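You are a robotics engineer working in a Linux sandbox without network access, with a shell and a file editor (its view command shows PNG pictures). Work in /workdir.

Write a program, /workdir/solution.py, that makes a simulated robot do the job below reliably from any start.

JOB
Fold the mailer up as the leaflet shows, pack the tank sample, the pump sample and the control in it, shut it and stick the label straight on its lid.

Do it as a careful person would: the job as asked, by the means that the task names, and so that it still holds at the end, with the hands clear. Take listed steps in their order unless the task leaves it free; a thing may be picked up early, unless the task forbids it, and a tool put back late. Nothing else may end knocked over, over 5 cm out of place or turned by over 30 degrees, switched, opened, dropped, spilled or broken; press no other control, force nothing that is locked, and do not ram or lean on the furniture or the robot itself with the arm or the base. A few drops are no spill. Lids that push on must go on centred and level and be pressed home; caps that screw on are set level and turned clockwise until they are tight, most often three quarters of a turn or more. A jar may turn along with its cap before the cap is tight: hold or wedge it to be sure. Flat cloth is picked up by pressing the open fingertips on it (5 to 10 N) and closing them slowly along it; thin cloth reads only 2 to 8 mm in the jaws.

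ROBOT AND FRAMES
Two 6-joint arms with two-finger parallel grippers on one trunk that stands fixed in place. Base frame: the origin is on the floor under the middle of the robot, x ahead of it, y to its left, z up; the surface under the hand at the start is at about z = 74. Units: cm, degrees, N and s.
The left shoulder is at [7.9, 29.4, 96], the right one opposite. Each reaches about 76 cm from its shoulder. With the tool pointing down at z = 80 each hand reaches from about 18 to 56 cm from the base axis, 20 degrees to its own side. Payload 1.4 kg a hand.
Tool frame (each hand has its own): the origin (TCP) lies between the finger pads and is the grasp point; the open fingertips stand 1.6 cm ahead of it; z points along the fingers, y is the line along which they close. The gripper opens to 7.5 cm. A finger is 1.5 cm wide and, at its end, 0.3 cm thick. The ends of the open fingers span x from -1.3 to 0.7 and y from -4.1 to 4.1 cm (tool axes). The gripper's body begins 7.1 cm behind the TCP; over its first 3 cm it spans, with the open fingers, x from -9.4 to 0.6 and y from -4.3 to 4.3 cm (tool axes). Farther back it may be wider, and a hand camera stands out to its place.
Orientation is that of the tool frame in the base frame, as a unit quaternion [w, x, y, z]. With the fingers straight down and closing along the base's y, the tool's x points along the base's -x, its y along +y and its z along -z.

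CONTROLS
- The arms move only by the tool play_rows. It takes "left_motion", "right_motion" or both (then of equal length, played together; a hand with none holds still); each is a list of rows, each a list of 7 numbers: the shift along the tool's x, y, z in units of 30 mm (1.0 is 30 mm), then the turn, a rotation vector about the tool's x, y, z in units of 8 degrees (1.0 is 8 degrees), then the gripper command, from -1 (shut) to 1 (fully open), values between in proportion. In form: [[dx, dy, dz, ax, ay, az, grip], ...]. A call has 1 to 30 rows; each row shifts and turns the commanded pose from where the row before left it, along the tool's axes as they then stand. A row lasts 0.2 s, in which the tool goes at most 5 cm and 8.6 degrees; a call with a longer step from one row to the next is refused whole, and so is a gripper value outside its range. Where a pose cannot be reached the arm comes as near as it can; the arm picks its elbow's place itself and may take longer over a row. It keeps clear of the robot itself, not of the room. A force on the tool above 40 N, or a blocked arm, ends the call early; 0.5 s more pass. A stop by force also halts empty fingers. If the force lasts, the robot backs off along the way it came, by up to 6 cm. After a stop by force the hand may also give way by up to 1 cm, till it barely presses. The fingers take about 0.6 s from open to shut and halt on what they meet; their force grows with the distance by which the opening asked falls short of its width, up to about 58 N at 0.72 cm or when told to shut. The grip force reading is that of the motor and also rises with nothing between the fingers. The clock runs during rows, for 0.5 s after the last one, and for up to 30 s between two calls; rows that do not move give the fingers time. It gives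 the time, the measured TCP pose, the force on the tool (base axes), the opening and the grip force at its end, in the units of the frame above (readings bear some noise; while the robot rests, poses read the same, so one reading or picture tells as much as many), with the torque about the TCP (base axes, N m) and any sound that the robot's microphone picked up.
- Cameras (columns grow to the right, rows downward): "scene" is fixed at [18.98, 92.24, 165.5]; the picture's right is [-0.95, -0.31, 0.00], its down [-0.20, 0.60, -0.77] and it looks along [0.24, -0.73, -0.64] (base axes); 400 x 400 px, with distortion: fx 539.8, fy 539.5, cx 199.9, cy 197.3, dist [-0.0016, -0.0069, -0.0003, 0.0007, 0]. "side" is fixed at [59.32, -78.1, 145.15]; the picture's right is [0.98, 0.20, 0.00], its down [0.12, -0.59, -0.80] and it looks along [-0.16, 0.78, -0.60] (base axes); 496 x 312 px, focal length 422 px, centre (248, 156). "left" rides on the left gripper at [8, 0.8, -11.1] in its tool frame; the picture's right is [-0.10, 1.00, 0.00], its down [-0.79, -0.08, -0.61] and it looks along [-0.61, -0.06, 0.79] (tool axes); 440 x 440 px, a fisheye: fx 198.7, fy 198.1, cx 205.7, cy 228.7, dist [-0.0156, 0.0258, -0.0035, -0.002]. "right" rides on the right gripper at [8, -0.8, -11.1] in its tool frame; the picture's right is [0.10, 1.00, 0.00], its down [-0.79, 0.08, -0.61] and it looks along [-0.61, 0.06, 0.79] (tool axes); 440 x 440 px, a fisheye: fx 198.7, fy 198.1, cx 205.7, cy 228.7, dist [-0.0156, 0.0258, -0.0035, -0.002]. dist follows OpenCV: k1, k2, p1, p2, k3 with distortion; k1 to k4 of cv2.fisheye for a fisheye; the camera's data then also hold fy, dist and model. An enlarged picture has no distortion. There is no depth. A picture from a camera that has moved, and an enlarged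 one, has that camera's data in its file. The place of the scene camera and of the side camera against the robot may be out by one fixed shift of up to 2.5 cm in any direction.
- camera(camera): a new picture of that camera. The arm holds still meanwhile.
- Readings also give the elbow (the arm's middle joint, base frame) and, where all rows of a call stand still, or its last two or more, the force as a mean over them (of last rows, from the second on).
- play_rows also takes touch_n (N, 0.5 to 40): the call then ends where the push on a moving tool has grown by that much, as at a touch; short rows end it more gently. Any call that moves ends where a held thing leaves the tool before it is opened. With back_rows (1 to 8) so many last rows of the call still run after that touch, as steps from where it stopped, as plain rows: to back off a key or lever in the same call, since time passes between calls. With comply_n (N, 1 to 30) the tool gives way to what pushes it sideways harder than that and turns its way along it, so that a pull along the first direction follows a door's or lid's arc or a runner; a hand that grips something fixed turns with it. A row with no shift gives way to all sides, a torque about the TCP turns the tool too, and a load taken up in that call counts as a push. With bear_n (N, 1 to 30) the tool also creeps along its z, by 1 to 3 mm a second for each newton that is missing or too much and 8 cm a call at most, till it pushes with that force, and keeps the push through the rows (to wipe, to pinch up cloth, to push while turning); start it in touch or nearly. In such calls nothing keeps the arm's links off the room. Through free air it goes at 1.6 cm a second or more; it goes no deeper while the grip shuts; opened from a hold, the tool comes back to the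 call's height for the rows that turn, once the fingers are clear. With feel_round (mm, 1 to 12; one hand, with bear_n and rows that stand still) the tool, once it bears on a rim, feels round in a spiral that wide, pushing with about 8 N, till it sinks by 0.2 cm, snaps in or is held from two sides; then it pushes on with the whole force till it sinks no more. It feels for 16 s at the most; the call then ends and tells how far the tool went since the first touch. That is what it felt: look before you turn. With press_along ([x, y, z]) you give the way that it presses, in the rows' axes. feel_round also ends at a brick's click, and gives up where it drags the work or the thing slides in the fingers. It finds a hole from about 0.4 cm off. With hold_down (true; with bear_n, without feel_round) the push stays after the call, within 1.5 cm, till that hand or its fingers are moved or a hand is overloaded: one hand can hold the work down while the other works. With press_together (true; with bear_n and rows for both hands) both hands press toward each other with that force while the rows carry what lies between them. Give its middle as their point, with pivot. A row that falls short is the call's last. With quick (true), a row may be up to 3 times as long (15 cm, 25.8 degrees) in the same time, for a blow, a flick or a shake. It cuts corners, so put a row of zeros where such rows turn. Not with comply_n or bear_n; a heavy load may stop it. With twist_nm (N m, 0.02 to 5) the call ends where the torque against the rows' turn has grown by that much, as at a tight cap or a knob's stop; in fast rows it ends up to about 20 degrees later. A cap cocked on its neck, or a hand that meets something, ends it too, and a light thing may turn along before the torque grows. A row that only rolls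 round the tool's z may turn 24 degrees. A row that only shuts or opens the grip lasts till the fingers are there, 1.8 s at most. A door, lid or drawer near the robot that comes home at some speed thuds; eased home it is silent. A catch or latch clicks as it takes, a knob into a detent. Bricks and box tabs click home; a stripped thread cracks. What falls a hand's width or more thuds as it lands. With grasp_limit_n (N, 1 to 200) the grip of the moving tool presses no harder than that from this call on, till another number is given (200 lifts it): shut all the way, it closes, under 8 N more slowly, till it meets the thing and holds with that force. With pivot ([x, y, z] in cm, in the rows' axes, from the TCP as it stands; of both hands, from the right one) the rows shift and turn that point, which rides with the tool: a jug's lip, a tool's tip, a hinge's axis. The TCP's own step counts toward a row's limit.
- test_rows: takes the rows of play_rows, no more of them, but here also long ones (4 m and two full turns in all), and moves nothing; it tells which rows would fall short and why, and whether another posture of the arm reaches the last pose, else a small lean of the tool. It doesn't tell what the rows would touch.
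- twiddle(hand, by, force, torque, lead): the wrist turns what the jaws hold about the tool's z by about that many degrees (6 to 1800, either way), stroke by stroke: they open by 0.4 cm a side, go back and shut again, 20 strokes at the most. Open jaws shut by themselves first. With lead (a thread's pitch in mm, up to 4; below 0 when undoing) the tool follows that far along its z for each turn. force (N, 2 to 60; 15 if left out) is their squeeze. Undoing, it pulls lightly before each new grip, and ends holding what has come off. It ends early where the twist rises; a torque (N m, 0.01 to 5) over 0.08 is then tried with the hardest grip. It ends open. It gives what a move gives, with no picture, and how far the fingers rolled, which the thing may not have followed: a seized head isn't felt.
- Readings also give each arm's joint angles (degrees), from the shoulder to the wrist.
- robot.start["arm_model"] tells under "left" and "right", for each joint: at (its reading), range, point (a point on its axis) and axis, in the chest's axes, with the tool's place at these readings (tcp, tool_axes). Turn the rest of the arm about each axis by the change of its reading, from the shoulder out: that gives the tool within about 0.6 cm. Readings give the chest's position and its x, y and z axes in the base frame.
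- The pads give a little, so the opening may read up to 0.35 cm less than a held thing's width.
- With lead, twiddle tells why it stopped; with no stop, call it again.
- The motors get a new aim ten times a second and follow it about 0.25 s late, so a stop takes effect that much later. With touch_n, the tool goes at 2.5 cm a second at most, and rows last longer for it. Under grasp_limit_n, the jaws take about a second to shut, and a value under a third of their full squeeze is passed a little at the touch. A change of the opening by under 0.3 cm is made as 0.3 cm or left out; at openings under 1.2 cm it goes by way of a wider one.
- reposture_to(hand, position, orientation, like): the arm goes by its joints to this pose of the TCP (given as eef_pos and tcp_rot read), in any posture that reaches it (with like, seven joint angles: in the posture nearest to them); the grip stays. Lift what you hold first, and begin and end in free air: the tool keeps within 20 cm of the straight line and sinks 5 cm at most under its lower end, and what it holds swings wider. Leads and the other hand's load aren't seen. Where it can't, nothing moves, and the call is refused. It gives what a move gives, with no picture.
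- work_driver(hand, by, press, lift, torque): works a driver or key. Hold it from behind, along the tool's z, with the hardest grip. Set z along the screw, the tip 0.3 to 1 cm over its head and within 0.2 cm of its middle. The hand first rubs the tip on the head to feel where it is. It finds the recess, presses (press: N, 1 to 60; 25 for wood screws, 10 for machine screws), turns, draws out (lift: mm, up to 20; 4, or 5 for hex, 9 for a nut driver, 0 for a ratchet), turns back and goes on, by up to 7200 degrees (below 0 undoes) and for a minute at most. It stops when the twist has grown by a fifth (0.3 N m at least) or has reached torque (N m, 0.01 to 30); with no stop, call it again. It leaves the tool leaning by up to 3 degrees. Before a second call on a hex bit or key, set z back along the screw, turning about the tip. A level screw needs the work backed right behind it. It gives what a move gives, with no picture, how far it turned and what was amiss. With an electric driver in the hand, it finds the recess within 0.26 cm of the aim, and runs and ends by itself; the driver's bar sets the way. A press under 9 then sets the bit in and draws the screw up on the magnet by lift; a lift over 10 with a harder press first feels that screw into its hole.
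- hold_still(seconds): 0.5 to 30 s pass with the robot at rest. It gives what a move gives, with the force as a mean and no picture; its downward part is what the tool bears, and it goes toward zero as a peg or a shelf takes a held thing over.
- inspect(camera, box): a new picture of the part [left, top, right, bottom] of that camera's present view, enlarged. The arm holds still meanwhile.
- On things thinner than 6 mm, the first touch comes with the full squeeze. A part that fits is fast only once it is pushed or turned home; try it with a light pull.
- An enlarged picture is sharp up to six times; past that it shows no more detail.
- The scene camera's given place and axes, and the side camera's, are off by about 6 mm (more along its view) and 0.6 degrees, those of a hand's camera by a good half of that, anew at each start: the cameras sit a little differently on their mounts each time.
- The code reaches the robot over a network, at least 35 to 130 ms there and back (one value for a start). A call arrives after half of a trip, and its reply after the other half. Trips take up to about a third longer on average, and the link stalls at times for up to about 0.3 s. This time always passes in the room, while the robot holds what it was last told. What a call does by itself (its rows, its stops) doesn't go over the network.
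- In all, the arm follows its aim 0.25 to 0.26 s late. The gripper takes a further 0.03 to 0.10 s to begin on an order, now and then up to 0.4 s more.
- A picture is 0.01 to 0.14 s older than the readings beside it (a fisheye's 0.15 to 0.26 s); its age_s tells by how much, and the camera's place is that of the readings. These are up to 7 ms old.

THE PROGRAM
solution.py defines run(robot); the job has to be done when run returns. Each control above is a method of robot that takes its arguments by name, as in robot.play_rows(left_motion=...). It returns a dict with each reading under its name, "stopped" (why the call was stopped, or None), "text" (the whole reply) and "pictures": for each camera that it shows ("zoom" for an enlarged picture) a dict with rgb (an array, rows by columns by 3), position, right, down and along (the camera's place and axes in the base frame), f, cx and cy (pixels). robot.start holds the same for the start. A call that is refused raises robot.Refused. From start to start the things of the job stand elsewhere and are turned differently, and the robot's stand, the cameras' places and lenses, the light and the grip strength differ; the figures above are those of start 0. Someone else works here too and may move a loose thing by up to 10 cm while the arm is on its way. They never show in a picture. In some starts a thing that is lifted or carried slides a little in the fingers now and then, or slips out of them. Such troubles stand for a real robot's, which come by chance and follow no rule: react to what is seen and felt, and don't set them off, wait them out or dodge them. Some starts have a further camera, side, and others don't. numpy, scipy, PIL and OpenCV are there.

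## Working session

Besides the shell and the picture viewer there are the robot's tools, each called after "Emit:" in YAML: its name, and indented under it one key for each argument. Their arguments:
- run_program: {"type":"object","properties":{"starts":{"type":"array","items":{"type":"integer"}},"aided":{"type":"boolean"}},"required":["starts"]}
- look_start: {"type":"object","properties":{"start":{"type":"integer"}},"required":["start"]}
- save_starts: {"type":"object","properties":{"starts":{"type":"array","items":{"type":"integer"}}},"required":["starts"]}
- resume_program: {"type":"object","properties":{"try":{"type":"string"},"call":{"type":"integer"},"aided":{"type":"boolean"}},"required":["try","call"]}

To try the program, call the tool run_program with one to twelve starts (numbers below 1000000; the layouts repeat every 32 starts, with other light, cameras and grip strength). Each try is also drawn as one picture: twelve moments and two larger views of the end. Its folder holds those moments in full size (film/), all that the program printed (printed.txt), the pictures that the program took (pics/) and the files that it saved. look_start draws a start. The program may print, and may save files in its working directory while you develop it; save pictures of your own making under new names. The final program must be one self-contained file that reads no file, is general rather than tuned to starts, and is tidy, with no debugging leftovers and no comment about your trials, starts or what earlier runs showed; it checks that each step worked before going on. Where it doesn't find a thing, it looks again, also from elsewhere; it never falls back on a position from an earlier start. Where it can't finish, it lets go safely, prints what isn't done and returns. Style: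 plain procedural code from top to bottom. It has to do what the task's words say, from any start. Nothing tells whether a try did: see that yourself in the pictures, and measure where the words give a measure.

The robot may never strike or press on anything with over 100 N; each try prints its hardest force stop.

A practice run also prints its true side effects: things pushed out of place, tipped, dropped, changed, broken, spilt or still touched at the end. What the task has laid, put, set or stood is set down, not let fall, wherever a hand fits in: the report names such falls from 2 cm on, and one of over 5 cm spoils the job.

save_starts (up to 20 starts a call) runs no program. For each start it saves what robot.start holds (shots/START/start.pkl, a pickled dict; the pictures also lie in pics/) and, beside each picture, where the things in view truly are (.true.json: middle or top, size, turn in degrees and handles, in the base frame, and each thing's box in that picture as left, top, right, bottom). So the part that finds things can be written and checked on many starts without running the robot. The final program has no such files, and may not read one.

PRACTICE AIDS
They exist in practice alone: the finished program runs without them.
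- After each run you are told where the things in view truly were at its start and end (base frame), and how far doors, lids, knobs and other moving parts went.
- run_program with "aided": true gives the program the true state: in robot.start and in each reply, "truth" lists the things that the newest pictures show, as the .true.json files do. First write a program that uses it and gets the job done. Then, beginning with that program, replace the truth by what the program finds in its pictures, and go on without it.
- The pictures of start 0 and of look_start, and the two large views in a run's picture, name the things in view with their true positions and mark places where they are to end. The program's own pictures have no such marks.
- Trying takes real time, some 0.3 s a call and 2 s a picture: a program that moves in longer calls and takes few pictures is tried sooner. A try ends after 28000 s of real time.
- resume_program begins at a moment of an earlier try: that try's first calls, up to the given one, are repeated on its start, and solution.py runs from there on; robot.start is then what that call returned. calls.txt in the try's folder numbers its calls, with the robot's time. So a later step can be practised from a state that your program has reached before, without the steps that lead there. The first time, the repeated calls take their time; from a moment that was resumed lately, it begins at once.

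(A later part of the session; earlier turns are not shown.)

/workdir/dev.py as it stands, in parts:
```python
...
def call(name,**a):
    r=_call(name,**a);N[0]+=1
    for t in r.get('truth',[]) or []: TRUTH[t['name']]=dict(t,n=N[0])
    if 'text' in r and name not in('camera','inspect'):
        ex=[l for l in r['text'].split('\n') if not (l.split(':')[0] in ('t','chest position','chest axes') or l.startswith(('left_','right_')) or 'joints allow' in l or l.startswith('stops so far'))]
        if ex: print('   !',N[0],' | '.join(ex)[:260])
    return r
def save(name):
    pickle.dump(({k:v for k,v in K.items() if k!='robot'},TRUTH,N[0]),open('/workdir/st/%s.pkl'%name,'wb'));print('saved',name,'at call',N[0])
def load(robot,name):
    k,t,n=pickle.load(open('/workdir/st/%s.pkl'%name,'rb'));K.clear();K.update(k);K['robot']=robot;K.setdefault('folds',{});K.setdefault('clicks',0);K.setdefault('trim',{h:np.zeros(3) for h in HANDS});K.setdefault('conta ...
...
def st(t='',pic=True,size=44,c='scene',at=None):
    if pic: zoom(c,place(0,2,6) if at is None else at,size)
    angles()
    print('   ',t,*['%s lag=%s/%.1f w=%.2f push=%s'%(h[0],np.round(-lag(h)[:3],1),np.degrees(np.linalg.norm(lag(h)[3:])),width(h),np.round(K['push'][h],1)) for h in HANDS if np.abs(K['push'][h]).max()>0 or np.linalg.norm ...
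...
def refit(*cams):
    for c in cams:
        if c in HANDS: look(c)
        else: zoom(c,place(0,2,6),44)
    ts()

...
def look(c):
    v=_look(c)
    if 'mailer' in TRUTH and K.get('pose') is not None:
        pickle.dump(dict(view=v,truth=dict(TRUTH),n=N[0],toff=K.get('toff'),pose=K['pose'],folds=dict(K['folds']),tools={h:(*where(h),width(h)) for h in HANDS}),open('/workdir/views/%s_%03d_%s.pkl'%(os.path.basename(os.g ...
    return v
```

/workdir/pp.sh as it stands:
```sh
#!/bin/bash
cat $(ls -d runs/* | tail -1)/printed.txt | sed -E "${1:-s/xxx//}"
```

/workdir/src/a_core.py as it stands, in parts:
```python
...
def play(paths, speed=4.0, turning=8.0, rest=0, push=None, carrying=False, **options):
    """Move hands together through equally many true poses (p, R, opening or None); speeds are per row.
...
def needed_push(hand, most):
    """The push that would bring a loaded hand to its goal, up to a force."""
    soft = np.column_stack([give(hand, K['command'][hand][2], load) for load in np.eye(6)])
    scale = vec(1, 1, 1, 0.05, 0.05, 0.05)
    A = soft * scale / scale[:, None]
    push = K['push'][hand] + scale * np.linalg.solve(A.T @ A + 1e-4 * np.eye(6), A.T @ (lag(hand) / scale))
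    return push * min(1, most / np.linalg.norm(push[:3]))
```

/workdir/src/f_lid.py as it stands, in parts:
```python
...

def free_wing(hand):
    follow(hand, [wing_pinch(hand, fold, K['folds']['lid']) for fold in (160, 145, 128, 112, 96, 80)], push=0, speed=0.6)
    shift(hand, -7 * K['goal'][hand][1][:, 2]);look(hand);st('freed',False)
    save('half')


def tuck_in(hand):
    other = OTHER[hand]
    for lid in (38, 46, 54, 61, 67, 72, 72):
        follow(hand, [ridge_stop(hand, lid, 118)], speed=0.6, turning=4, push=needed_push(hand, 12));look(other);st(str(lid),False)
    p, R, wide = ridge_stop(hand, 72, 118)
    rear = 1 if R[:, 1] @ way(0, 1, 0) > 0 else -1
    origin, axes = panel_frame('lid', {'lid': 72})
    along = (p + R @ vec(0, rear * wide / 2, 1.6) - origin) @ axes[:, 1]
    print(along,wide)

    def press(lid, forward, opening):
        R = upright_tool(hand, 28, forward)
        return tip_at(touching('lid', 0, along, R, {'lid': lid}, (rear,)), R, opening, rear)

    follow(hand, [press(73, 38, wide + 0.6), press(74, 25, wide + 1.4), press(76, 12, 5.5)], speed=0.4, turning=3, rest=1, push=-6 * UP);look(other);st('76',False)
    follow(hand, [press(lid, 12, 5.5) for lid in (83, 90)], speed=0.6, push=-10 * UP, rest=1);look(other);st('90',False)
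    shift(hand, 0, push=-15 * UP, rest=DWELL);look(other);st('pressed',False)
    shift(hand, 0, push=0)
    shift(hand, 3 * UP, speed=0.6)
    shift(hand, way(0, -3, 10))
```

```bash
cd /workdir; ./pp.sh | head -34 | cut -c1-190
```

```text
    sw -8 [-0.5 -1.5 1] [0.3 -0.2 0] [0 0.3 0]
    sw 10 [-1.3 -2.2 1.1] [0.1 0.3 0.2] [0.2 0.3 0]
    sw 28 [-0.5 -2.3 1.1] [0.1 0.6 0.2] [0.1 0.2 0.1]
    sw 45 [0.2 -2.4 1.4] [-0.2 0.5 0.2] [0.1 0.2 0.1]
    sw 61 [1 -2.4 1] [0 -0.1 -0.1] [0 0.2 0.1]
    sw 79 [1.8 -2.1 1.3] [0.2 -0.3 -0.1] [-0.1 0.1 0.1]
    sw 97 [1.5 -1.5 1.6] [0.1 -0.2 0.2] [-0.1 0.2 0]
    sw 112 [2.1 0.6 0.6] [0 0 0.3] [-0.2 0.1 0.1]
   T#266 [41.8, 1.1, 74.2] -88.0 1 lid=1 Rlidwing=87 Llidwing=114
    112 l lag=[0 0 0.3]/0.5 w=4.65 push=[0.7 -2.1 0.6 0.2 0 0.1] r lag=[0.1 0.2 0.1]/0.7 w=0.23 push=[-0.3 1 -7 0 0 0]
   T#268 [41.7, 1.1, 74.2] -88.0 0 Rlidwing=87 Llidwing=160
    160 l lag=[-0.1 0.2 0]/0.5 w=1.29 push=[0.1 -2 0 0 0 0] r lag=[0.1 0 0.1]/0.5 w=0.23 push=[0 0 -5 0 0 0]
   T#270 [41.6, 1.1, 74.3] -88.0 1 lid=1 Rlidwing=87 Llidwing=172
    flat l lag=[-0.1 0.4 0]/1.0 w=0.53 push=[0 0 0 0 0 0] r lag=[0.1 0.1 0.1]/0.5 w=0.23 push=[0 0 -5 0 0 0]
saved pinched at call 271
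   T#276 [41.6, 0.6, 74.2] -90.0 0 lid=2 Rlidwing=87 Llidwing=172 tuckflap=58
    bent l lag=[-0.1 -0.1 -0.1]/1.5 w=0.53 push=[0 0 -5 0 0 0] r lag=[0.2 -0.3 -0.5]/1.6 w=0.30 push=[0 0 0 0 0 0]
   T#278 [41.5, 0.6, 74.2] -90.0 0 Rlidwing=87 Llidwing=172 tuckflap=30
   T#280 [41.6, 0.4, 74.1] -90.0 0 lid=27 Rlidwing=87 Llidwing=172 tuckflap=30
saved tilted at call 280
    sw 23 [0.3 0 0.9] [-0.1 -0.1 0.2] [-0.2 0.1 -0.1]
    sw 41 [0.4 0.4 0.5] [-0.1 0 0.4] [-0.2 0.1 -0.1]
    sw 59 [0.3 0.8 -0.3] [-0.1 -0.1 0.8] [-0.2 0.1 -0.1]
    sw 71 [-0.7 2.1 -2.5] [-0.1 -0.3 0.6] [-0.2 0 -0.2]
    sw 86 [-1.4 4.1 -3.7] [0 -0.5 0.6] [-0.1 0 -0.1]
    sw 99 [-1.7 6.1 -4] [0 -0.4 0.3] [-0.1 0 -0.2]
    sw 116 [-2.5 8 -3.3] [-0.1 0.3 0.6] [0 0.2 -0.1]
    sw 118 [-3 7.3 -4.3] [-0.1 0.5 0.3] [0 0.2 -0.1]
   T#290 [41.9, 0.3, 74.1] -89.0 0 lid=29 Rlidwing=87 Llidwing=172 tuckflap=115
    118 l lag=[0.2 0 -0.1]/0.5 w=0.49 push=[-3.7 -1.5 -5 0 0 -0.2] r lag=[0.5 0.1 0.3]/1.3 w=3.14 push=[7.3 3 -4.3 0.1 -0.2 0]
saved astride at call 290
   T#291 [41.9, 0.3, 74.1] -89.0 0 lid=29 Rlidwing=87 Llidwing=172 tuckflap=115
   T#294 [44.6, 1.2, 74.1] -79.0 0 lid=27 Rlidwing=87 Llidwing=103 tuckflap=106
    freed l lag=[-0.2 0.1 -0.3]/0.6 w=5.05 push=[0 0 0 0 0 0] r lag=[2.6 0.8 0.7]/6.6 w=3.10 push=[7.3 3 -4.3 0.1 -0.2 0]
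```

```bash
cd /workdir; python3 - <<'E'
s=open('src/f_lid.py').read()
s=s.replace("def free_wing(hand):\n","def free_wing(hand):\n    play({each: [(*K['goal'][each], None)] for each in HANDS}, push={hand: -3 * UP, OTHER[hand]: -7 * UP}, rest=1);look(hand);st('balanced',False)\n")
s=s.replace("push=needed_push(hand, 12));look","push=min(needed_push(hand, 14)[2], -6) * UP);look")
open('src/f_lid.py','w').write(s)
E
cat > solution.py <<'E'
import sys; sys.path.insert(0,'/workdir')
from dev import *
def run(robot):
    load(robot,'astride');K['brief']=True
    free_wing('left')
    tuck_in('right');refit('left','scene')
    call('hold_still',seconds=10);refit('left')
    save('shut')
E
```

```text
(no output)
```

Emit:
resume_program:
  try: "099_start29"
  call: 290
  aided: true

```text
start 29: the program ran to its end; ended at 472 s after 33 calls; force stops 0; side effects: none; picture: runs/100_start29/film.png
truly, at the start (base frame, cm): mailer middle [39.6, -6.9, 74.1], turned -90.0 degrees; tank sample middle [58.1, 24.5, 75.7], turned -67.0 degrees; mailer inside top [40.0, -6.9, 74.3], turned -90.0 degrees; pump sample middle [47.1, 17.0, 75.7], turned -46.0 degrees; control middle [58.3, 9.7, 75.7], turned 124.0 degrees; label middle [48.1, -35.8, 81.5], turned -74.0 degrees; mailer right outer wall middle [39.6, -18.6, 74.1], turned to -0.0 degrees (shut 90.0, open 0.0); mailer right front ear middle [31.7, -17.6, 74.1], turned to -0.0 degrees (shut 90.0, open 0.0); mailer right wall top middle [39.6, -21.9, 74.1], turned to -0.0 degrees (shut 90.0, open 0.0); red lead middle [38.4, 56.0, 74.2]; mailer right inner wall middle [39.6, -25.0, 74.1], turned to -0.0 degrees (shut 90.0, open 0.0); white lead middle [38.4, 44.0, 74.2]; mailer front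 wall middle [31.6, -6.9, 74.1], turned to 0.0 degrees (shut 90.0, open 0.0); mailer right back ear middle [47.5, -17.6, 74.1], turned to 0.0 degrees (shut 90.0, open 0.0); mailer back wall middle [47.7, -6.9, 74.1], turned to -0.0 degrees (shut 90.0, open 0.0); red plug middle [50.4, 53.8, 74.6], turned -90.0 degrees
truly, at the end (base frame, cm): mailer middle [42.5, -0.1, 74.1], turned -89.0 degrees; tank sample middle [58.1, 24.5, 75.7], turned -67.0 degrees; pump sample middle [43.1, 25.4, 75.7], turned -37.0 degrees; control middle [54.8, 19.6, 75.7], turned 60.0 degrees; label middle [48.1, -35.8, 81.5], turned -74.0 degrees; mailer tuck flap middle [36.8, -0.2, 85.1], turned to 44.9 degrees (shut 90.0, open 0.0); mailer left wall top middle [42.4, 8.4, 80.0], turned to 80.2 degrees (shut 90.0, open 0.0); mailer left lid wing middle [42.1, 7.1, 81.1], turned to 103.2 degrees (shut 90.0, open 0.0); mailer left outer wall middle [42.4, 8.7, 77.1], turned to 89.6 degrees (shut 90.0, open 0.0); mailer left inner wall middle [42.4, 8.0, 77.2], turned to 98.9 degrees (shut 90.0, open 0.0); mailer lid middle [43.4, -0.1, 82.8], turned to 54.2 degrees (shut 90.0, open 0.0); mailer front wall middle [37.4, -0.2, 77.0], turned to 90.8 degrees (shut 90.0, open 0.0); mailer right lid wing middle [42.3, -7.9, 81.1], turned to 88.0 degrees (shut 90.0, open 0.0); mailer right wall top middle [42.6, -8.6, 80.0], turned to 80.4 degrees (shut 90.0, open 0.0); mailer back wall middle [47.6, 0.0, 77.1], turned to 91.2 degrees (shut 90.0, open 0.0); mailer right inner wall middle [42.6, -8.2, 77.2], turned to 98.8 degrees (shut 90.0, open 0.0)
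truly, parts that move: mailer right outer wall turns from 90 (shut) to 0 (open) degrees: -0 at the start, -0 to 89.6 on the way, 89.6 at the end; mailer right front ear turns from 90 (shut) to 0 (open) degrees: -0 at the start, -0 to -0 on the way, -0 at the end; mailer right wall top turns from 90 (shut) to 0 (open) degrees: -0 at the start, -0 to 80.4 on the way, 80.4 at the end; mailer right inner wall turns from 90 (shut) to 0 (open) degrees: -0 at the start, -0 to 98.8 on the way, 98.8 at the end; mailer front wall turns from 90 (shut) to 0 (open) degrees: 0 at the start, 0 to 91.3 on the way, 90.8 at the end; mailer right back ear turns from 90 (shut) to 0 (open) degrees: 0 at the start, 0 to 89.5 on the way, 89.5 at the end; mailer back wall turns from 90 (shut) to 0 (open) degrees: -0 at the start, -0 to 91.3 on the way, 91.2 at the end; mailer tuck flap turns from 90 (shut) to 0 (open) degrees: -0.2 at the start, -3.8 to 114.7 on the way, 44.9 at the end
.2 0]/0.7 w=3.14 push=[0 0 -7 0 0 0]
   T#295 [41.9, 0.2, 74.1] -89.0 0 lid=31 Rlidwing=87 Llidwing=103 tuckflap=108
    freed l lag=[-0.1 0.1 -0.4]/0.6 w=5.05 push=[0 0 0 0 0 0] r lag=[-0.2 0.1 0]/0.8 w=3.17 push=[0 0 -7 0 0 0]
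saved half at call 295
   T#297 [42.4, -0.4, 74.1] -89.0 0 lid=60 Rlidwing=88 Llidwing=103 tuckflap=91
    38 l lag=[-0.2 0 -0.5]/0.7 w=5.05 push=[0 0 0 0 0 0] r lag=[-1.1 -0.6 -1.7]/3.7 w=3.17 push=[0 0 -6.9 0 0 0]
   ! 298 stopped in row 3 (right hand): the held thing left the tool; the commanded pose is now the measured one
   T#300 [42.8, -0.6, 74.1] -89.0 0 lid=68 Rlidwing=88 Llidwing=103 tuckflap=74
    46 l lag=[-0.2 0 -0.5]/0.8 w=5.05 push=[0 0 0 0 0 0] r lag=[-1.1 -0.6 -1.7]/3.6 w=3.10 push=[0 0 -6 0 0 0]
   T#302 [42.8, -0.9, 74.1] -89.0 0 lid=77 Rlidwing=89 Llidwing=103 tuckflap=69
    54 l lag=[-0.2 0 -0.5]/0.8 w=5.05 push=[0 0 0 0 0 0] r lag=[-1 -0.9 -2.1]/4.5 w=3.10 push=[0 0 -6 0 0 0]
   T#304 [42.8, -0.9, 74.1] -89.0 0 lid=82 Rlidwing=89 Llidwing=103 tuckflap=67
    61 l lag=[-0.2 0 -0.5]/0.7 w=5.05 push=[0 0 0 0 0 0] r lag=[-1 -0.8 -2]/4.1 w=3.10 push=[0 0 -6 0 0 0]
   T#306 [42.8, -0.9, 74.1] -89.0 0 lid=83 Rlidwing=89 Llidwing=103 tuckflap=67
    67 l lag=[-0.2 0 -0.5]/0.7 w=5.05 push=[0 0 0 0 0 0] r lag=[-0.9 -0.8 -1.6]/3.5 w=3.10 push=[0 0 -6 0 0 0]
   T#308 [43.0, -0.8, 74.1] -89.0 0 lid=84 Rlidwing=89 Llidwing=103 tuckflap=69
    72 l lag=[-0.2 0 -0.5]/0.7 w=5.05 push=[0 0 0 0 0 0] r lag=[-0.6 -0.7 -1.1]/3.0 w=3.10 push=[0 0 -6 0 0 0]
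   T#310 [43.1, -0.7, 74.1] -89.0 0 lid=84 Rlidwing=89 Llidwing=103 tuckflap=69
    72 l lag=[-0.2 0 -0.5]/0.7 w=5.05 push=[0 0 0 0 0 0] r lag=[-0.6 -0.7 -1.1]/2.6 w=3.10 push=[0 0 -6.2 0 0 0]
18.254248473383605 3.1149918629571878
   T#312 [42.9, -0.8, 74.2] -89.0 0 lid=85 Rlidwing=89 Llidwing=103 tuckflap=56
    76 l lag=[-0.2 0 -0.5]/0.7 w=5.05 push=[0 0 0 0 0 0] r lag=[-0.3 -0.8 -1.1]/2.0 w=5.54 push=[0 0 -6 0 0 0]
   T#314 [42.9, -0.8, 74.1] -89.0 0 lid=87 Rlidwing=89 Llidwing=103 tuckflap=40
    90 l lag=[-0.2 0 -0.5]/0.7 w=5.05 push=[0 0 0 0 0 0] r lag=[-0.2 -0.7 0.1]/2.1 w=5.54 push=[0 0 -10 0 0 0]
   T#316 [43.0, -0.8, 74.1] -89.0 0 lid=88 Rlidwing=89 Llidwing=103 tuckflap=23
    pressed l lag=[-0.2 0 -0.5]/0.7 w=5.05 push=[0 0 0 0 0 0] r lag=[-0.1 -0.7 -0.2]/2.4 w=5.54 push=[0 0 -15 0 0 0]
   T#321 [42.5, -0.1, 74.1] -89.0 0 lid=54 Rlidwing=88 Llidwing=103 tuckflap=45
   T#323 [42.5, -0.1, 74.1] -89.0 0 lid=54 Rlidwing=88 Llidwing=103 tuckflap=45
saved shut at call 323
```

```bash
cd /workdir; ls; wc -l src/*.py dev.py; cat src/a_core.py
```

```text
__pycache__
calan.py
calan2.py
calan3.py
dev.py
ex.py
fing.py
fitcoll.py
kin.py
lib.py
mont.py
old_dev.py
old_fold_v1.py
old_lid_P2.py
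pics
pics.sh
planB.py
planC.py
planD.py
pp.sh
runs
shots
solution.py
src
src_v2
st
st_a.pkl
start0
t.py
t_find.py
t_top.py
v
views
vis.py
  332 src/a_core.py
  235 src/b_cam.py
   70 src/c_survey.py
   60 src/d_mailer.py
  319 src/e_fold.py
  136 src/f_lid.py
  160 dev.py
 1312 total
"""Fold a roll-end mailer, pack three sample jars in it, shut it and label it."""
import re

import cv2
import numpy as np
from scipy.ndimage import map_coordinates
from scipy.optimize import least_squares
from scipy.spatial.transform import Rotation

HANDS = ('left', 'right')
SIDE = {'left': 1, 'right': -1}
OTHER = {'left': 'right', 'right': 'left'}
TABLE = 74.0
UP = np.array([0.0, 0.0, 1.0])
JOINTS = [0, 1, 3, 4, 5, 6]
STIFFNESS = np.array([80, 80, 80, 17, 12, 12])
OPEN, SHUT = 7.5, 0.08

# All that the program knows: readings, commanded poses, calibration and the mailer's state.
K = {}


class Trouble(Exception):
    """A step that cannot be finished."""


# ---------------------------------------------------------------- geometry

def vec(*v):
    return np.array(v, float)


def unit(v):
    v = np.asarray(v, float)
    return v / np.linalg.norm(v)


def cross(a, b):
    return np.array([a[1] * b[2] - a[2] * b[1], a[2] * b[0] - a[0] * b[2], a[0] * b[1] - a[1] * b[0]])


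def turn(v):
    """Rotation matrix of a rotation vector."""
    return cv2.Rodrigues(np.asarray(v, float))[0]


def spin(axis, degrees):
    return turn(unit(axis) * np.radians(degrees))


def rotvec(R):
    v = vec(R[2, 1] - R[1, 2], R[0, 2] - R[2, 0], R[1, 0] - R[0, 1]) / 2
    s, c = np.linalg.norm(v), (np.trace(R) - 1) / 2
    if c < -0.9:
        return Rotation.from_matrix(R).as_rotvec()
    return v if s < 1e-9 else v * np.arctan2(s, c) / s


def angle_between(A, B):
    return np.degrees(np.linalg.norm(rotvec(A.T @ B)))


def wrap(degrees):
    return (degrees + 180) % 360 - 180


def sin(degrees):
    return np.sin(np.radians(degrees))


def cos(degrees):
    return np.cos(np.radians(degrees))


def tool(fingers, camera_side):
    """Tool axes from the way the fingers point and the side that the hand camera is on."""
    z = unit(fingers)
    x = unit(np.asarray(camera_side, float) - z * np.dot(camera_side, z))
    return np.column_stack([x, cross(z, x), z])


# ---------------------------------------------------------------- arm model

def read_arm(model, chest):
    u, _, v = np.linalg.svd(np.array(model['tool_axes']).T)
    return dict(at=np.radians(model['at'])[JOINTS], range=np.radians(model['range'])[JOINTS],
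                point=np.array(model['point'])[JOINTS] + chest, axis=[unit(model['axis'][j]) for j in JOINTS],
                tcp=np.array(model['tcp']) + chest, axes=u @ v)


def forward(hand, q):
    """Nominal tool pose for joint angles, with each joint's point and axis."""
    arm = K['arm'][hand]
    R, t = np.eye(3), np.zeros(3)
    points, axes = np.empty((6, 3)), np.empty((6, 3))
    for j in range(6):
        p, a = arm['point'][j], arm['axis'][j]
        points[j], axes[j] = R @ p + t, R @ a
        Q = turn(a * (q[j] - arm['at'][j]))
        t = t + R @ (p - Q @ p)
        R = R @ Q
    return R @ arm['tcp'] + t, R @ arm['axes'], points, axes


def inverse(hand, p, R, q):
    """Joint angles for a nominal pose, and by how much (cm) they miss it."""
    limits = K['arm'][hand]['range']
    for _ in range(40):
        a, A, points, axes = forward(hand, q)
        error = np.r_[p - a, 15 * rotvec(R @ A.T)]
        if np.linalg.norm(error) < 0.02:
            break
        J = np.vstack([np.cross(axes, a - points).T, 15 * axes.T])
        step = np.linalg.solve(J.T @ J + 0.3 * np.eye(6), J.T @ error)
        new = np.clip(q + step * min(1, 0.4 / np.abs(step).max()), limits[:, 0], limits[:, 1])
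        if np.abs(new - q).max() < 1e-4:
            break
        q = new
    return q, np.linalg.norm(error)


# An arm's error: joint offsets, shift and turn of its mount, give of the joints under their
# own weight, shift and turn of the hand camera. These are the values to expect and their spread.
ERROR_MEAN = np.r_[np.zeros(6), 0, 0, 0, 0, -0.018, 0, np.radians([0, 0.05, 0.1, 0.3, 0.15, 0]), np.zeros(6)]
ERROR_SPREAD = np.r_[np.radians([0.6, 0.9, 1.2, 4.5, 2.5, 2.5]), 1.2, 0.6, 0.4, 0.006, 0.012, 0.004,
                     np.radians([0.001, 0.05, 0.15, 0.2, 0.2, 0.001]), 0.35, 0.35, 0.4, 0.006, 0.006, 0.006]


def weight_torques(points, axes, p, R):
    masses = ((1.2, (points[1] + points[2]) / 2), (0.9, (points[2] + points[3]) / 2),
              (0.45, (points[3] + points[4]) / 2), (0.4, points[5]), (0.7, p + R @ vec(-4, 0, -10)))
    torques = np.zeros(6)
    for j in range(1, 6):
        arm = sum(m * (c - points[j]) for m, c in masses[j - 1:])
        torques[j] = 0.0981 * (arm[0] * axes[j][1] - arm[1] * axes[j][0])
    return torques


def true_pose(hand, p, R, q, error=None):
    """Where the tool truly is when it reads (p, R) at joint angles q."""
    e = K['error'][hand] if error is None else error
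    a, A, points, axes = forward(hand, q)
    b, B, _, _ = forward(hand, q + e[:6] + e[12:18] * weight_torques(points, axes, a, A))
    mount, foot = turn(e[9:12]), K['arm'][hand]['point'][0]
    return foot + e[6:9] + mount @ (b + p - a - foot), mount @ B @ A.T @ R


def reading_for(hand, p, R, q):
    """The reading at which the tool truly is at (p, R), with its joint angles and their miss."""
    a, A, _, _ = forward(hand, q)
    for _ in range(4):
        b, B = true_pose(hand, a, A, q)
        if np.linalg.norm(p - b) + 0.25 * angle_between(B, R) < 0.03:
            return a, A, q, 0.0
        a, A = a + p - b, R @ B.T @ A
        q, miss = inverse(hand, a, A, q)
    return a, A, q, miss


def reading(hand):
    r = K['last']
    w, x, y, z = r[hand + '_tcp_rot']
    return (np.array(r[hand + '_eef_pos'], float), Rotation.from_quat([x, y, z, w]).as_matrix(),
            np.radians(r[hand + '_joint angles'])[JOINTS])


def where(hand):
    return true_pose(hand, *reading(hand))


def width(hand):
    return K['last'][hand + '_width']


def posture(hand, p, R):
    """Joint angles at which the tool truly is at a pose, and by how much they miss it."""
    foot = K['arm'][hand]['point'][0]
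    start = np.radians([-SIDE[hand] * np.degrees(np.arctan2(p[1] - foot[1], p[0] - foot[0])), 35, 100, 30, 90, 0])
    return reading_for(hand, p, R, start)[2:]


def slack(hand, p, R):
    """Degrees that the joints have left at a pose; below 0 if it is out of reach."""
    q, miss = posture(hand, p, R)
    if miss > 0.1:
        return -10 * miss
    limits = K['arm'][hand]['range']
    room = np.degrees(np.minimum(q - limits[:, 0], limits[:, 1] - q))
    return (room - [0, 0, 12, 0, 8, 0]).min()


# ---------------------------------------------------------------- moving

def call(name, **arguments):
    reply = getattr(K['robot'], name)(**arguments)
    if 't' in reply:
        K['last'] = {key: value for key, value in reply.items() if key != 'pictures'}
    K['clicks'] = K.get('clicks', 0) + sum('click' in line for line in reply['text'].split('\n') if line.startswith('heard'))
    return reply


def begin(robot):
    start = robot.start
    K.clear()
    K.update(robot=robot, last=start, command={}, goal={}, push={}, trim={}, folds={}, contact={hand: vec(0, 0, 1.6) for hand in HANDS}, opening={hand: OPEN for hand in HANDS},
             arm={hand: read_arm(start['arm_model'][hand], np.array(start['chest position'])) for hand in HANDS},
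             error={hand: ERROR_MEAN.copy() for hand in HANDS},
             pose=None, lie=0, lies={}, sights=[], tips={}, mount={}, fixed={})
    for hand in HANDS:
        resume_from_reading(hand)


def resume_from_reading(hand):
    K['command'][hand] = reading(hand)
    K['goal'][hand] = where(hand)
    K['push'][hand], K['trim'][hand] = np.zeros(6), np.zeros(3)


def give(hand, q, push):
    """The shift and turn by which the soft arm has to be sent beyond a pose to push there with a force and a moment."""
    p, R, points, axes = forward(hand, q)
    bend = (np.cross(axes, p + R @ K['contact'][hand] - points) @ push[:3] / 100 + axes @ push[3:]) / STIFFNESS
    return np.r_[bend @ np.cross(axes, p - points), bend @ axes]


def play(paths, speed=4.0, turning=8.0, rest=0, push=None, carrying=False, **options):
    """Move hands together through equally many true poses (p, R, opening or None); speeds are per row.

    A hand's push (N) is built up on the way to the first pose and stays. Returns whether all rows ran as asked."""
    hands = list(paths)
    rows, marks = {hand: [] for hand in hands}, {hand: [] for hand in hands}
    goal, command, opening = dict(K['goal']), dict(K['command']), dict(K['opening'])
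    pushed = dict(K['push'])
    push = dict(pushed, **{hand: np.r_[force, np.zeros(6)][:6] for hand, force in (push or {}).items()})

    def add_row(hand, p, R, force):
        a, A, q = command[hand]
        b, B, q, _ = reading_for(hand, p + K['trim'][hand], R, q)
        beyond = give(hand, q, force)
        shift, twist = A.T @ (b + beyond[:3] - a), np.degrees(rotvec(A.T @ turn(beyond[3:]) @ B))
        part = min(1, 4.95 / max(np.linalg.norm(shift), 1e-6), 8.55 / max(np.linalg.norm(twist), 1e-6))
        command[hand] = a + A @ shift * part, A @ turn(np.radians(twist) * part), q
        grip = float(np.clip(opening[hand] / OPEN * 2 - 1, -1, 1))
        rows[hand].append([*(shift * part / 3).tolist(), *(twist * part / 8).tolist(), grip])
        marks[hand].append((command[hand], (p, R), opening[hand], force))

    for stops in zip(*paths.values()):
        count = 1
        for hand, (p, R, _) in zip(hands, stops):
            count = max(count, np.linalg.norm(p - goal[hand][0]) / speed, angle_between(goal[hand][1], R) / turning,
                        np.linalg.norm(push[hand] - pushed[hand]) / 5)
        count = int(np.ceil(count - 1e-6))
        for hand, (p, R, wide) in zip(hands, stops):
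            a, A = goal[hand]
            opening[hand] = opening[hand] if wide is None else wide
            for f in np.arange(1, count + 1) / count:
                K['trim'][hand] = K['trim'][hand] * np.exp(-np.linalg.norm(p - a) / count / 8)
                add_row(hand, a + (p - a) * f, A @ turn(rotvec(A.T @ R) * f), pushed[hand] + (push[hand] - pushed[hand]) * f)
            goal[hand], pushed[hand] = (p, R), push[hand]
    for hand in hands:
        rows[hand] += [[0.0] * 6 + rows[hand][-1][6:]] * rest
        marks[hand] += marks[hand][-1:] * rest
    done, total = 0, len(rows[hands[0]])
    while done < total:
        reply = call('play_rows', **{hand + '_motion': rows[hand][done:done + 30] for hand in hands}, **options)
        cut = bool(reply['stopped']) or 'out of reach' in reply['text']
        folded_away = re.search(r'stopped in row (\d+).*held thing left', reply['text']) if not carrying else None
        done = min(done + (int(folded_away[1]) if folded_away else 30), total)
        for hand in hands:
            K['command'][hand], K['goal'][hand], K['opening'][hand], K['push'][hand] = marks[hand][done - 1]
            if cut and not folded_away:
                resume_from_reading(hand)
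        for hand in hands if cut else ():
            realign(hand)
        if cut and not folded_away:
            return False
    return True


def follow(hand, stops, push=None, **options):
    return play({hand: stops}, push=None if push is None else {hand: push}, **options)


def move(hand, p, R=None, opening=None, **options):
    return follow(hand, [(p, K['goal'][hand][1] if R is None else R, opening)], **options)


def shift(hand, by, **options):
    return move(hand, K['goal'][hand][0] + by, **options)


def set_jaws(hand, opening, rest=2, **options):
    return move(hand, K['goal'][hand][0], None, opening, rest=rest, **options)


def by_joints(hand, stop):
    """Stops that lead to a stop with all joints turning evenly."""
    a, (b, _) = K['command'][hand][2], posture(hand, *stop[:2])
    postures = np.linspace(a, b, int(np.abs(b - a).max() / 0.15) + 2)[1:-1]
    return [(*true_pose(hand, *forward(hand, q)[:2], q), stop[2]) for q in postures] + [stop]


def realign(hand):
    """After a stop only the robot knows the commanded pose. Set it anew, with the hand in free air."""
    p, R, _ = K['command'][hand]
    x, y, z, w = Rotation.from_matrix(R).as_quat().tolist()
    try:
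        call('reposture_to', hand=hand, position=p.tolist(), orientation=[w, x, y, z], like=K['last'][hand + '_joint angles'])
    except K['robot'].Refused:
        resume_from_reading(hand)


def settle(hand):
    """Take out what the joints' friction has left between a free hand and its goal, for the moves nearby."""
    miss = K['goal'][hand][0] - where(hand)[0]
    if np.linalg.norm(miss) < 0.8:
        K['trim'][hand] = K['trim'][hand] + miss


def lag(hand):
    """The shift and turn from where a hand is to its goal."""
    (p, R), (a, A) = K['goal'][hand], where(hand)
    return np.r_[p - a, rotvec(R @ A.T)]


def needed_push(hand, most):
    """The push that would bring a loaded hand to its goal, up to a force."""
    soft = np.column_stack([give(hand, K['command'][hand][2], load) for load in np.eye(6)])
    scale = vec(1, 1, 1, 0.05, 0.05, 0.05)
    A = soft * scale / scale[:, None]
    push = K['push'][hand] + scale * np.linalg.solve(A.T @ A + 1e-4 * np.eye(6), A.T @ (lag(hand) / scale))
    return push * min(1, most / np.linalg.norm(push[:3]))
```

```bash
cd /workdir; cat src/d_mailer.py src/f_lid.py; cat solution.py
```

```text
# ---------------------------------------------------------------- the mailer's panels

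def both_sides(half):
    return half + [(-x, y) for x, y in half[::-1]]


# Each panel on the flat blank: what it hangs on, a point of its crease, the way outward from it, and its outline.
PANELS = {'base': (None, (0, 0), (0, 0), both_sides([(8.79, -5.15), (8.79, 5.15)])),
          'front': ('base', (0, -5.15), (0, -1), both_sides([(8.5, -10.87), (8.5, -5.15)])),
          'back': ('base', (0, 5.15), (0, 1), both_sides([(8.5, 5.15), (8.5, 10.95)])),
          'lid': ('back', (0, 10.95), (0, 1), both_sides([(7.7, 10.95), (7.7, 20.9)])),
          'tuck': ('lid', (0, 20.9), (0, 1), both_sides([(7.27, 20.9), (7.27, 23.7), (7.1, 24.55), (6.62, 25.28),
                                                         (5.9, 25.76), (5.07, 25.93)]))}
for side_name, s_ in (('right', 1), ('left', -1)):
    for name_, parent_, hinge_, outline_ in (
            ('front ear', 'front', (8.48, -8), [(8.48, -10.7), (10.67, -10.53), (13.2, -9.07), (13.2, -5.78), (8.48, -5.45)]),
            ('back ear', 'back', (8.48, 8), [(8.48, 5.45), (13.2, 5.78), (13.2, 9.07), (10.67, 10.53), (8.48, 10.7)]),
            ('outer', 'base', (8.79, 0), [(8.79, -5.25), (14.6, -5.25), (14.6, 5.25), (8.79, 5.25)]),
            ('top', side_name + ' outer', (14.6, 0), [(14.6, -4.9), (15.24, -4.85), (15.24, 4.85), (14.6, 4.9)]),
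            ('inner', side_name + ' top', (15.24, 0), [(15.24, -4.82), (20.88, -4.53), (20.88, 4.53), (15.24, 4.82)]),
            ('wing', 'lid', (7.64, 16), [(7.64, 11.2), (8.9, 11.45), (9.95, 12.1), (11.0, 13.1), (11.9, 14.25),
                                         (12.6, 15.35), (12.6, 18.41), (7.64, 20.25)])):
        PANELS[side_name + ' ' + name_] = (parent_, (s_ * hinge_[0], hinge_[1]), (s_, 0), [(s_ * x, y) for x, y in outline_][::s_])
ACROSS = {'right': 1, 'left': -1}
SPRING = 20


def panel_frame(name, folds=None, base=None):
    """Origin and axes that take a point of the flat blank (z from the card's middle) to where it is on a panel."""
    parent, hinge, outward, _ = PANELS[name]
    if parent is None:
        origin, axes = frame_of(K['pose']) if base is None else base
        return origin + axes[:, 2] * CARD / 2, axes
    origin, axes = panel_frame(parent, folds, base)
    angle = folds[name] if folds and name in folds else K['folds'].get(name, 0.0)
    fold, hinge = spin((outward[1], -outward[0], 0), angle), vec(*hinge, 0)
    return origin + axes @ (hinge - fold @ hinge), axes @ fold


def on_panel(name, x, y, z=0.0, folds=None, base=None):
    origin, axes = panel_frame(name, folds, base)
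    return origin + axes @ vec(x, y, z)


def place(x, y, z):
    """A point given in the mailer's frame."""
    origin, axes = frame_of(K['pose'])
    return origin + axes @ vec(x, y, z)


def way(x, y, z):
    """A direction given in the mailer's frame."""
    return frame_of(K['pose'])[1] @ vec(x, y, z)


def tip_at(point, R, opening=SHUT, finger=0, depth=1.6):
    """The stop at which a fingertip (finger 1 or -1 by its side along the tool's y, 0 for the middle) is at a point."""
    return point - R @ vec(0, finger * opening / 2, depth), R, opening


# ---------------------------------------------------------------- shutting

def lid_grips(hand, opening):
    """Stops that bring the fingers in from the side, over the flat tuck flap and down onto the lid."""
    origin, axes = panel_frame('lid')
    R = axes @ tool((-ACROSS[hand] * sin(30), -cos(30), 0), (ACROSS[hand], 0, 0))
    return [tip_at(origin + axes @ vec(x * ACROSS[hand], y, 0), R, opening) for x, y in ((15, 22), (11, 22), (4, 21.6), (-0.5, 19.2))]


def hold_lid(hand):
    stops = lid_grips(hand, 4.5)
    assert follow(hand, by_joints(hand, stops[0]) + stops[1:2], speed=3)
    assert follow(hand, stops[2:], speed=1.5, rest=1)
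    settle(hand)
    assert follow(hand, [stops[-1], (*stops[-1][:2], 0)], rest=3)
    shift(hand, 0, push=-7 * UP)


def leave_lid(hand):
    shift(hand, 0, push=0)
    follow(hand, lid_grips(hand, 4.5)[::-1], speed=2)


def wing_stop(hand, fold):
    name, R = hand + ' wing', side_tool(hand, 60, np.interp(fold, (30, 140), (0, 32)))
    return tip_at(touching(name, ACROSS[hand] * 11.3, 16.9, R, {name: fold, 'lid': 0}), R)


def crease_wing(hand):
    """Sweep the lid's wing round with the shut fingers, so far that it will stand square by itself."""
    start = K['folds'].get(hand + ' wing', 0) - 25
    p, R, _ = wing_stop(hand, start)
    assert follow(hand, by_joints(hand, (p - 6 * R[:, 2], R, SHUT)) + [(p - 3 * R[:, 2], R, SHUT), (p, R, SHUT)], speed=3)
    sweep(hand, hand + ' wing', lambda fold: wing_stop(hand, fold), start, 155, 7, DWELL)
    look(hand);st('wing',False)
    ease_off(hand, [wing_stop(hand, fold) for fold in (140, 120, 100, 85, 68)])
    shift(hand, -6 * K['goal'][hand][1][:, 2])


def astride(name, x, y, R, folds, spare=0.0):
    """The stop at which the front fingertip lies on a flap of the lid, and the rear one behind the lid with room to spare."""
    origin, axes = panel_frame('lid', folds)
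    front = 1 if R[:, 1] @ axes[:, 2] > 0 else -1
    tip = touching(name, x, y, R, folds, (front,))
    opening = (axes[:, 2] @ (tip - origin) + CARD / 2) / (axes[:, 2] @ R[:, 1] * front)
    return tip_at(tip, R, max(SHUT, opening + spare), front)


def wing_pinch(hand, fold, lid=0.0):
    name, side = hand + ' wing', ACROSS[hand]
    R = panel_frame('lid', {'lid': lid})[1] @ tool((-side * cos(22), -sin(22), np.interp(fold, (0, 60, 145, 174), (0.12, 0, 0, 0.08))), (0, -1, 0))
    return astride(name, side * np.interp(fold, (60, 120), (11.2, 10.4)), np.interp(fold, (60, 120), (15.0, 14.3)), R, {name: fold, 'lid': lid},
                   np.interp(fold, (0, 60, 110, 145), (0, 1.8, 1.8, 0)))


def take_wing(hand):
    """Sweep a wing round with the front finger and pinch it onto the lid, which gives this hand a hold of the lid."""
    start = K['folds'].get(hand + ' wing', 0) - 25
    p, R, _ = wing_pinch(hand, start)
    assert follow(hand, by_joints(hand, (p - 7 * R[:, 2], R, SHUT)) + [(p - 3 * R[:, 2], R, SHUT), (p, R, SHUT)], speed=3)
    sweep(hand, hand + ' wing', lambda fold: wing_pinch(hand, fold), start, 112, 7);look(hand);st('112',False)
    other = OTHER[hand]
    play({hand: [wing_pinch(hand, fold) for fold in (128, 145, 160)], other: [(*K['goal'][other], None)] * 3}, speed=0.5,
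         push={hand: way(-2 * ACROSS[hand], 0, 0), other: -5 * UP}, rest=1);look(hand);st('160',False)
    follow(hand, [(*wing_pinch(hand, 174)[:2], 0)], push=0, speed=0.5, rest=3);look(hand);st('flat',False)
    shift(hand, 0, push=-5 * UP)


def tuck_grip(hand, fold, opening, out=0.0):
    origin, axes = panel_frame('tuck', {'tuck': fold})
    R = axes @ tool((-ACROSS[hand] * sin(30), -cos(30), 0), (ACROSS[hand], 0, 0))
    return tip_at(origin + axes @ vec(0, 22.3 + out, 0), R, opening)


def break_tuck(hand):
    """A crease is stiff till it has been folded once. Take the tuck flap alone and bend it forward."""
    shift(hand, 0, push=0)
    set_jaws(hand, 2)
    follow(hand, [tuck_grip(hand, 0, 2), tuck_grip(hand, 0, 0)], rest=2)
    assert follow(hand, [tuck_grip(hand, fold, 0) for fold in (15, 30, 45, 60)], turning=5, rest=12);look(OTHER[hand]);st('bent',False)
    follow(hand, [tuck_grip(hand, 45, 0), tuck_grip(hand, 33, 0), tuck_grip(hand, 33, 3), tuck_grip(hand, 33, 3), tuck_grip(hand, 33, 3, 6)], speed=2)


def ridge_stop(hand, lid, tuck, spare=0.0):
    R = upright_tool(hand, 28, lid - LID_TILT)
    return astride('tuck', 0, np.interp(tuck, (50, 115), (24.6, 23.6)), R, {'lid': lid, 'tuck': tuck}, spare)


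LID_TILT = 30


def tilt_lid(hand):
    follow(hand, [(*wing_pinch(hand, 174, lid)[:2], 0) for lid in (10, 20, LID_TILT)], push=-5 * UP, turning=4, rest=1)


def take_ridge(hand):
    """With the lid tilted by the other hand, sweep the tuck flap over with the front finger and stay astride of it."""
    def stop(tuck):
        return ridge_stop(hand, K['folds']['lid'], tuck, np.interp(tuck, (-20, 20, 90, 118), (0, 2.5, 2, 0)))

    start = K['folds']['tuck'] - 25
    p, R, wide = stop(start)
    assert follow(hand, by_joints(hand, (p + 6 * UP, R, wide)) + [(p, R, wide)], speed=3)
    sweep(hand, 'tuck', stop, start, 118, 9);look(hand);st('118',False)
    save('astride')


def free_wing(hand):
    play({each: [(*K['goal'][each], None)] for each in HANDS}, push={hand: -3 * UP, OTHER[hand]: -7 * UP}, rest=1);look(hand);st('balanced',False)
    follow(hand, [wing_pinch(hand, fold, K['folds']['lid']) for fold in (160, 145, 128, 112, 96, 80)], push=0, speed=0.6)
    shift(hand, -7 * K['goal'][hand][1][:, 2]);look(hand);st('freed',False)
    save('half')


def tuck_in(hand):
    other = OTHER[hand]
    for lid in (38, 46, 54, 61, 67, 72, 72):
        follow(hand, [ridge_stop(hand, lid, 118)], speed=0.6, turning=4, push=min(needed_push(hand, 14)[2], -6) * UP);look(other);st(str(lid),False)
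    p, R, wide = ridge_stop(hand, 72, 118)
    rear = 1 if R[:, 1] @ way(0, 1, 0) > 0 else -1
    origin, axes = panel_frame('lid', {'lid': 72})
    along = (p + R @ vec(0, rear * wide / 2, 1.6) - origin) @ axes[:, 1]
    print(along,wide)

    def press(lid, forward, opening):
        R = upright_tool(hand, 28, forward)
        return tip_at(touching('lid', 0, along, R, {'lid': lid}, (rear,)), R, opening, rear)

    follow(hand, [press(73, 38, wide + 0.6), press(74, 25, wide + 1.4), press(76, 12, 5.5)], speed=0.4, turning=3, rest=1, push=-6 * UP);look(other);st('76',False)
    follow(hand, [press(lid, 12, 5.5) for lid in (83, 90)], speed=0.6, push=-10 * UP, rest=1);look(other);st('90',False)
    shift(hand, 0, push=-15 * UP, rest=DWELL);look(other);st('pressed',False)
    shift(hand, 0, push=0)
    shift(hand, 3 * UP, speed=0.6)
    shift(hand, way(0, -3, 10))
import sys; sys.path.insert(0,'/workdir')
from dev import *
def run(robot):
    load(robot,'astride');K['brief']=True
    free_wing('left')
    tuck_in('right');refit('left','scene')
    call('hold_still',seconds=10);refit('left')
    save('shut')
```

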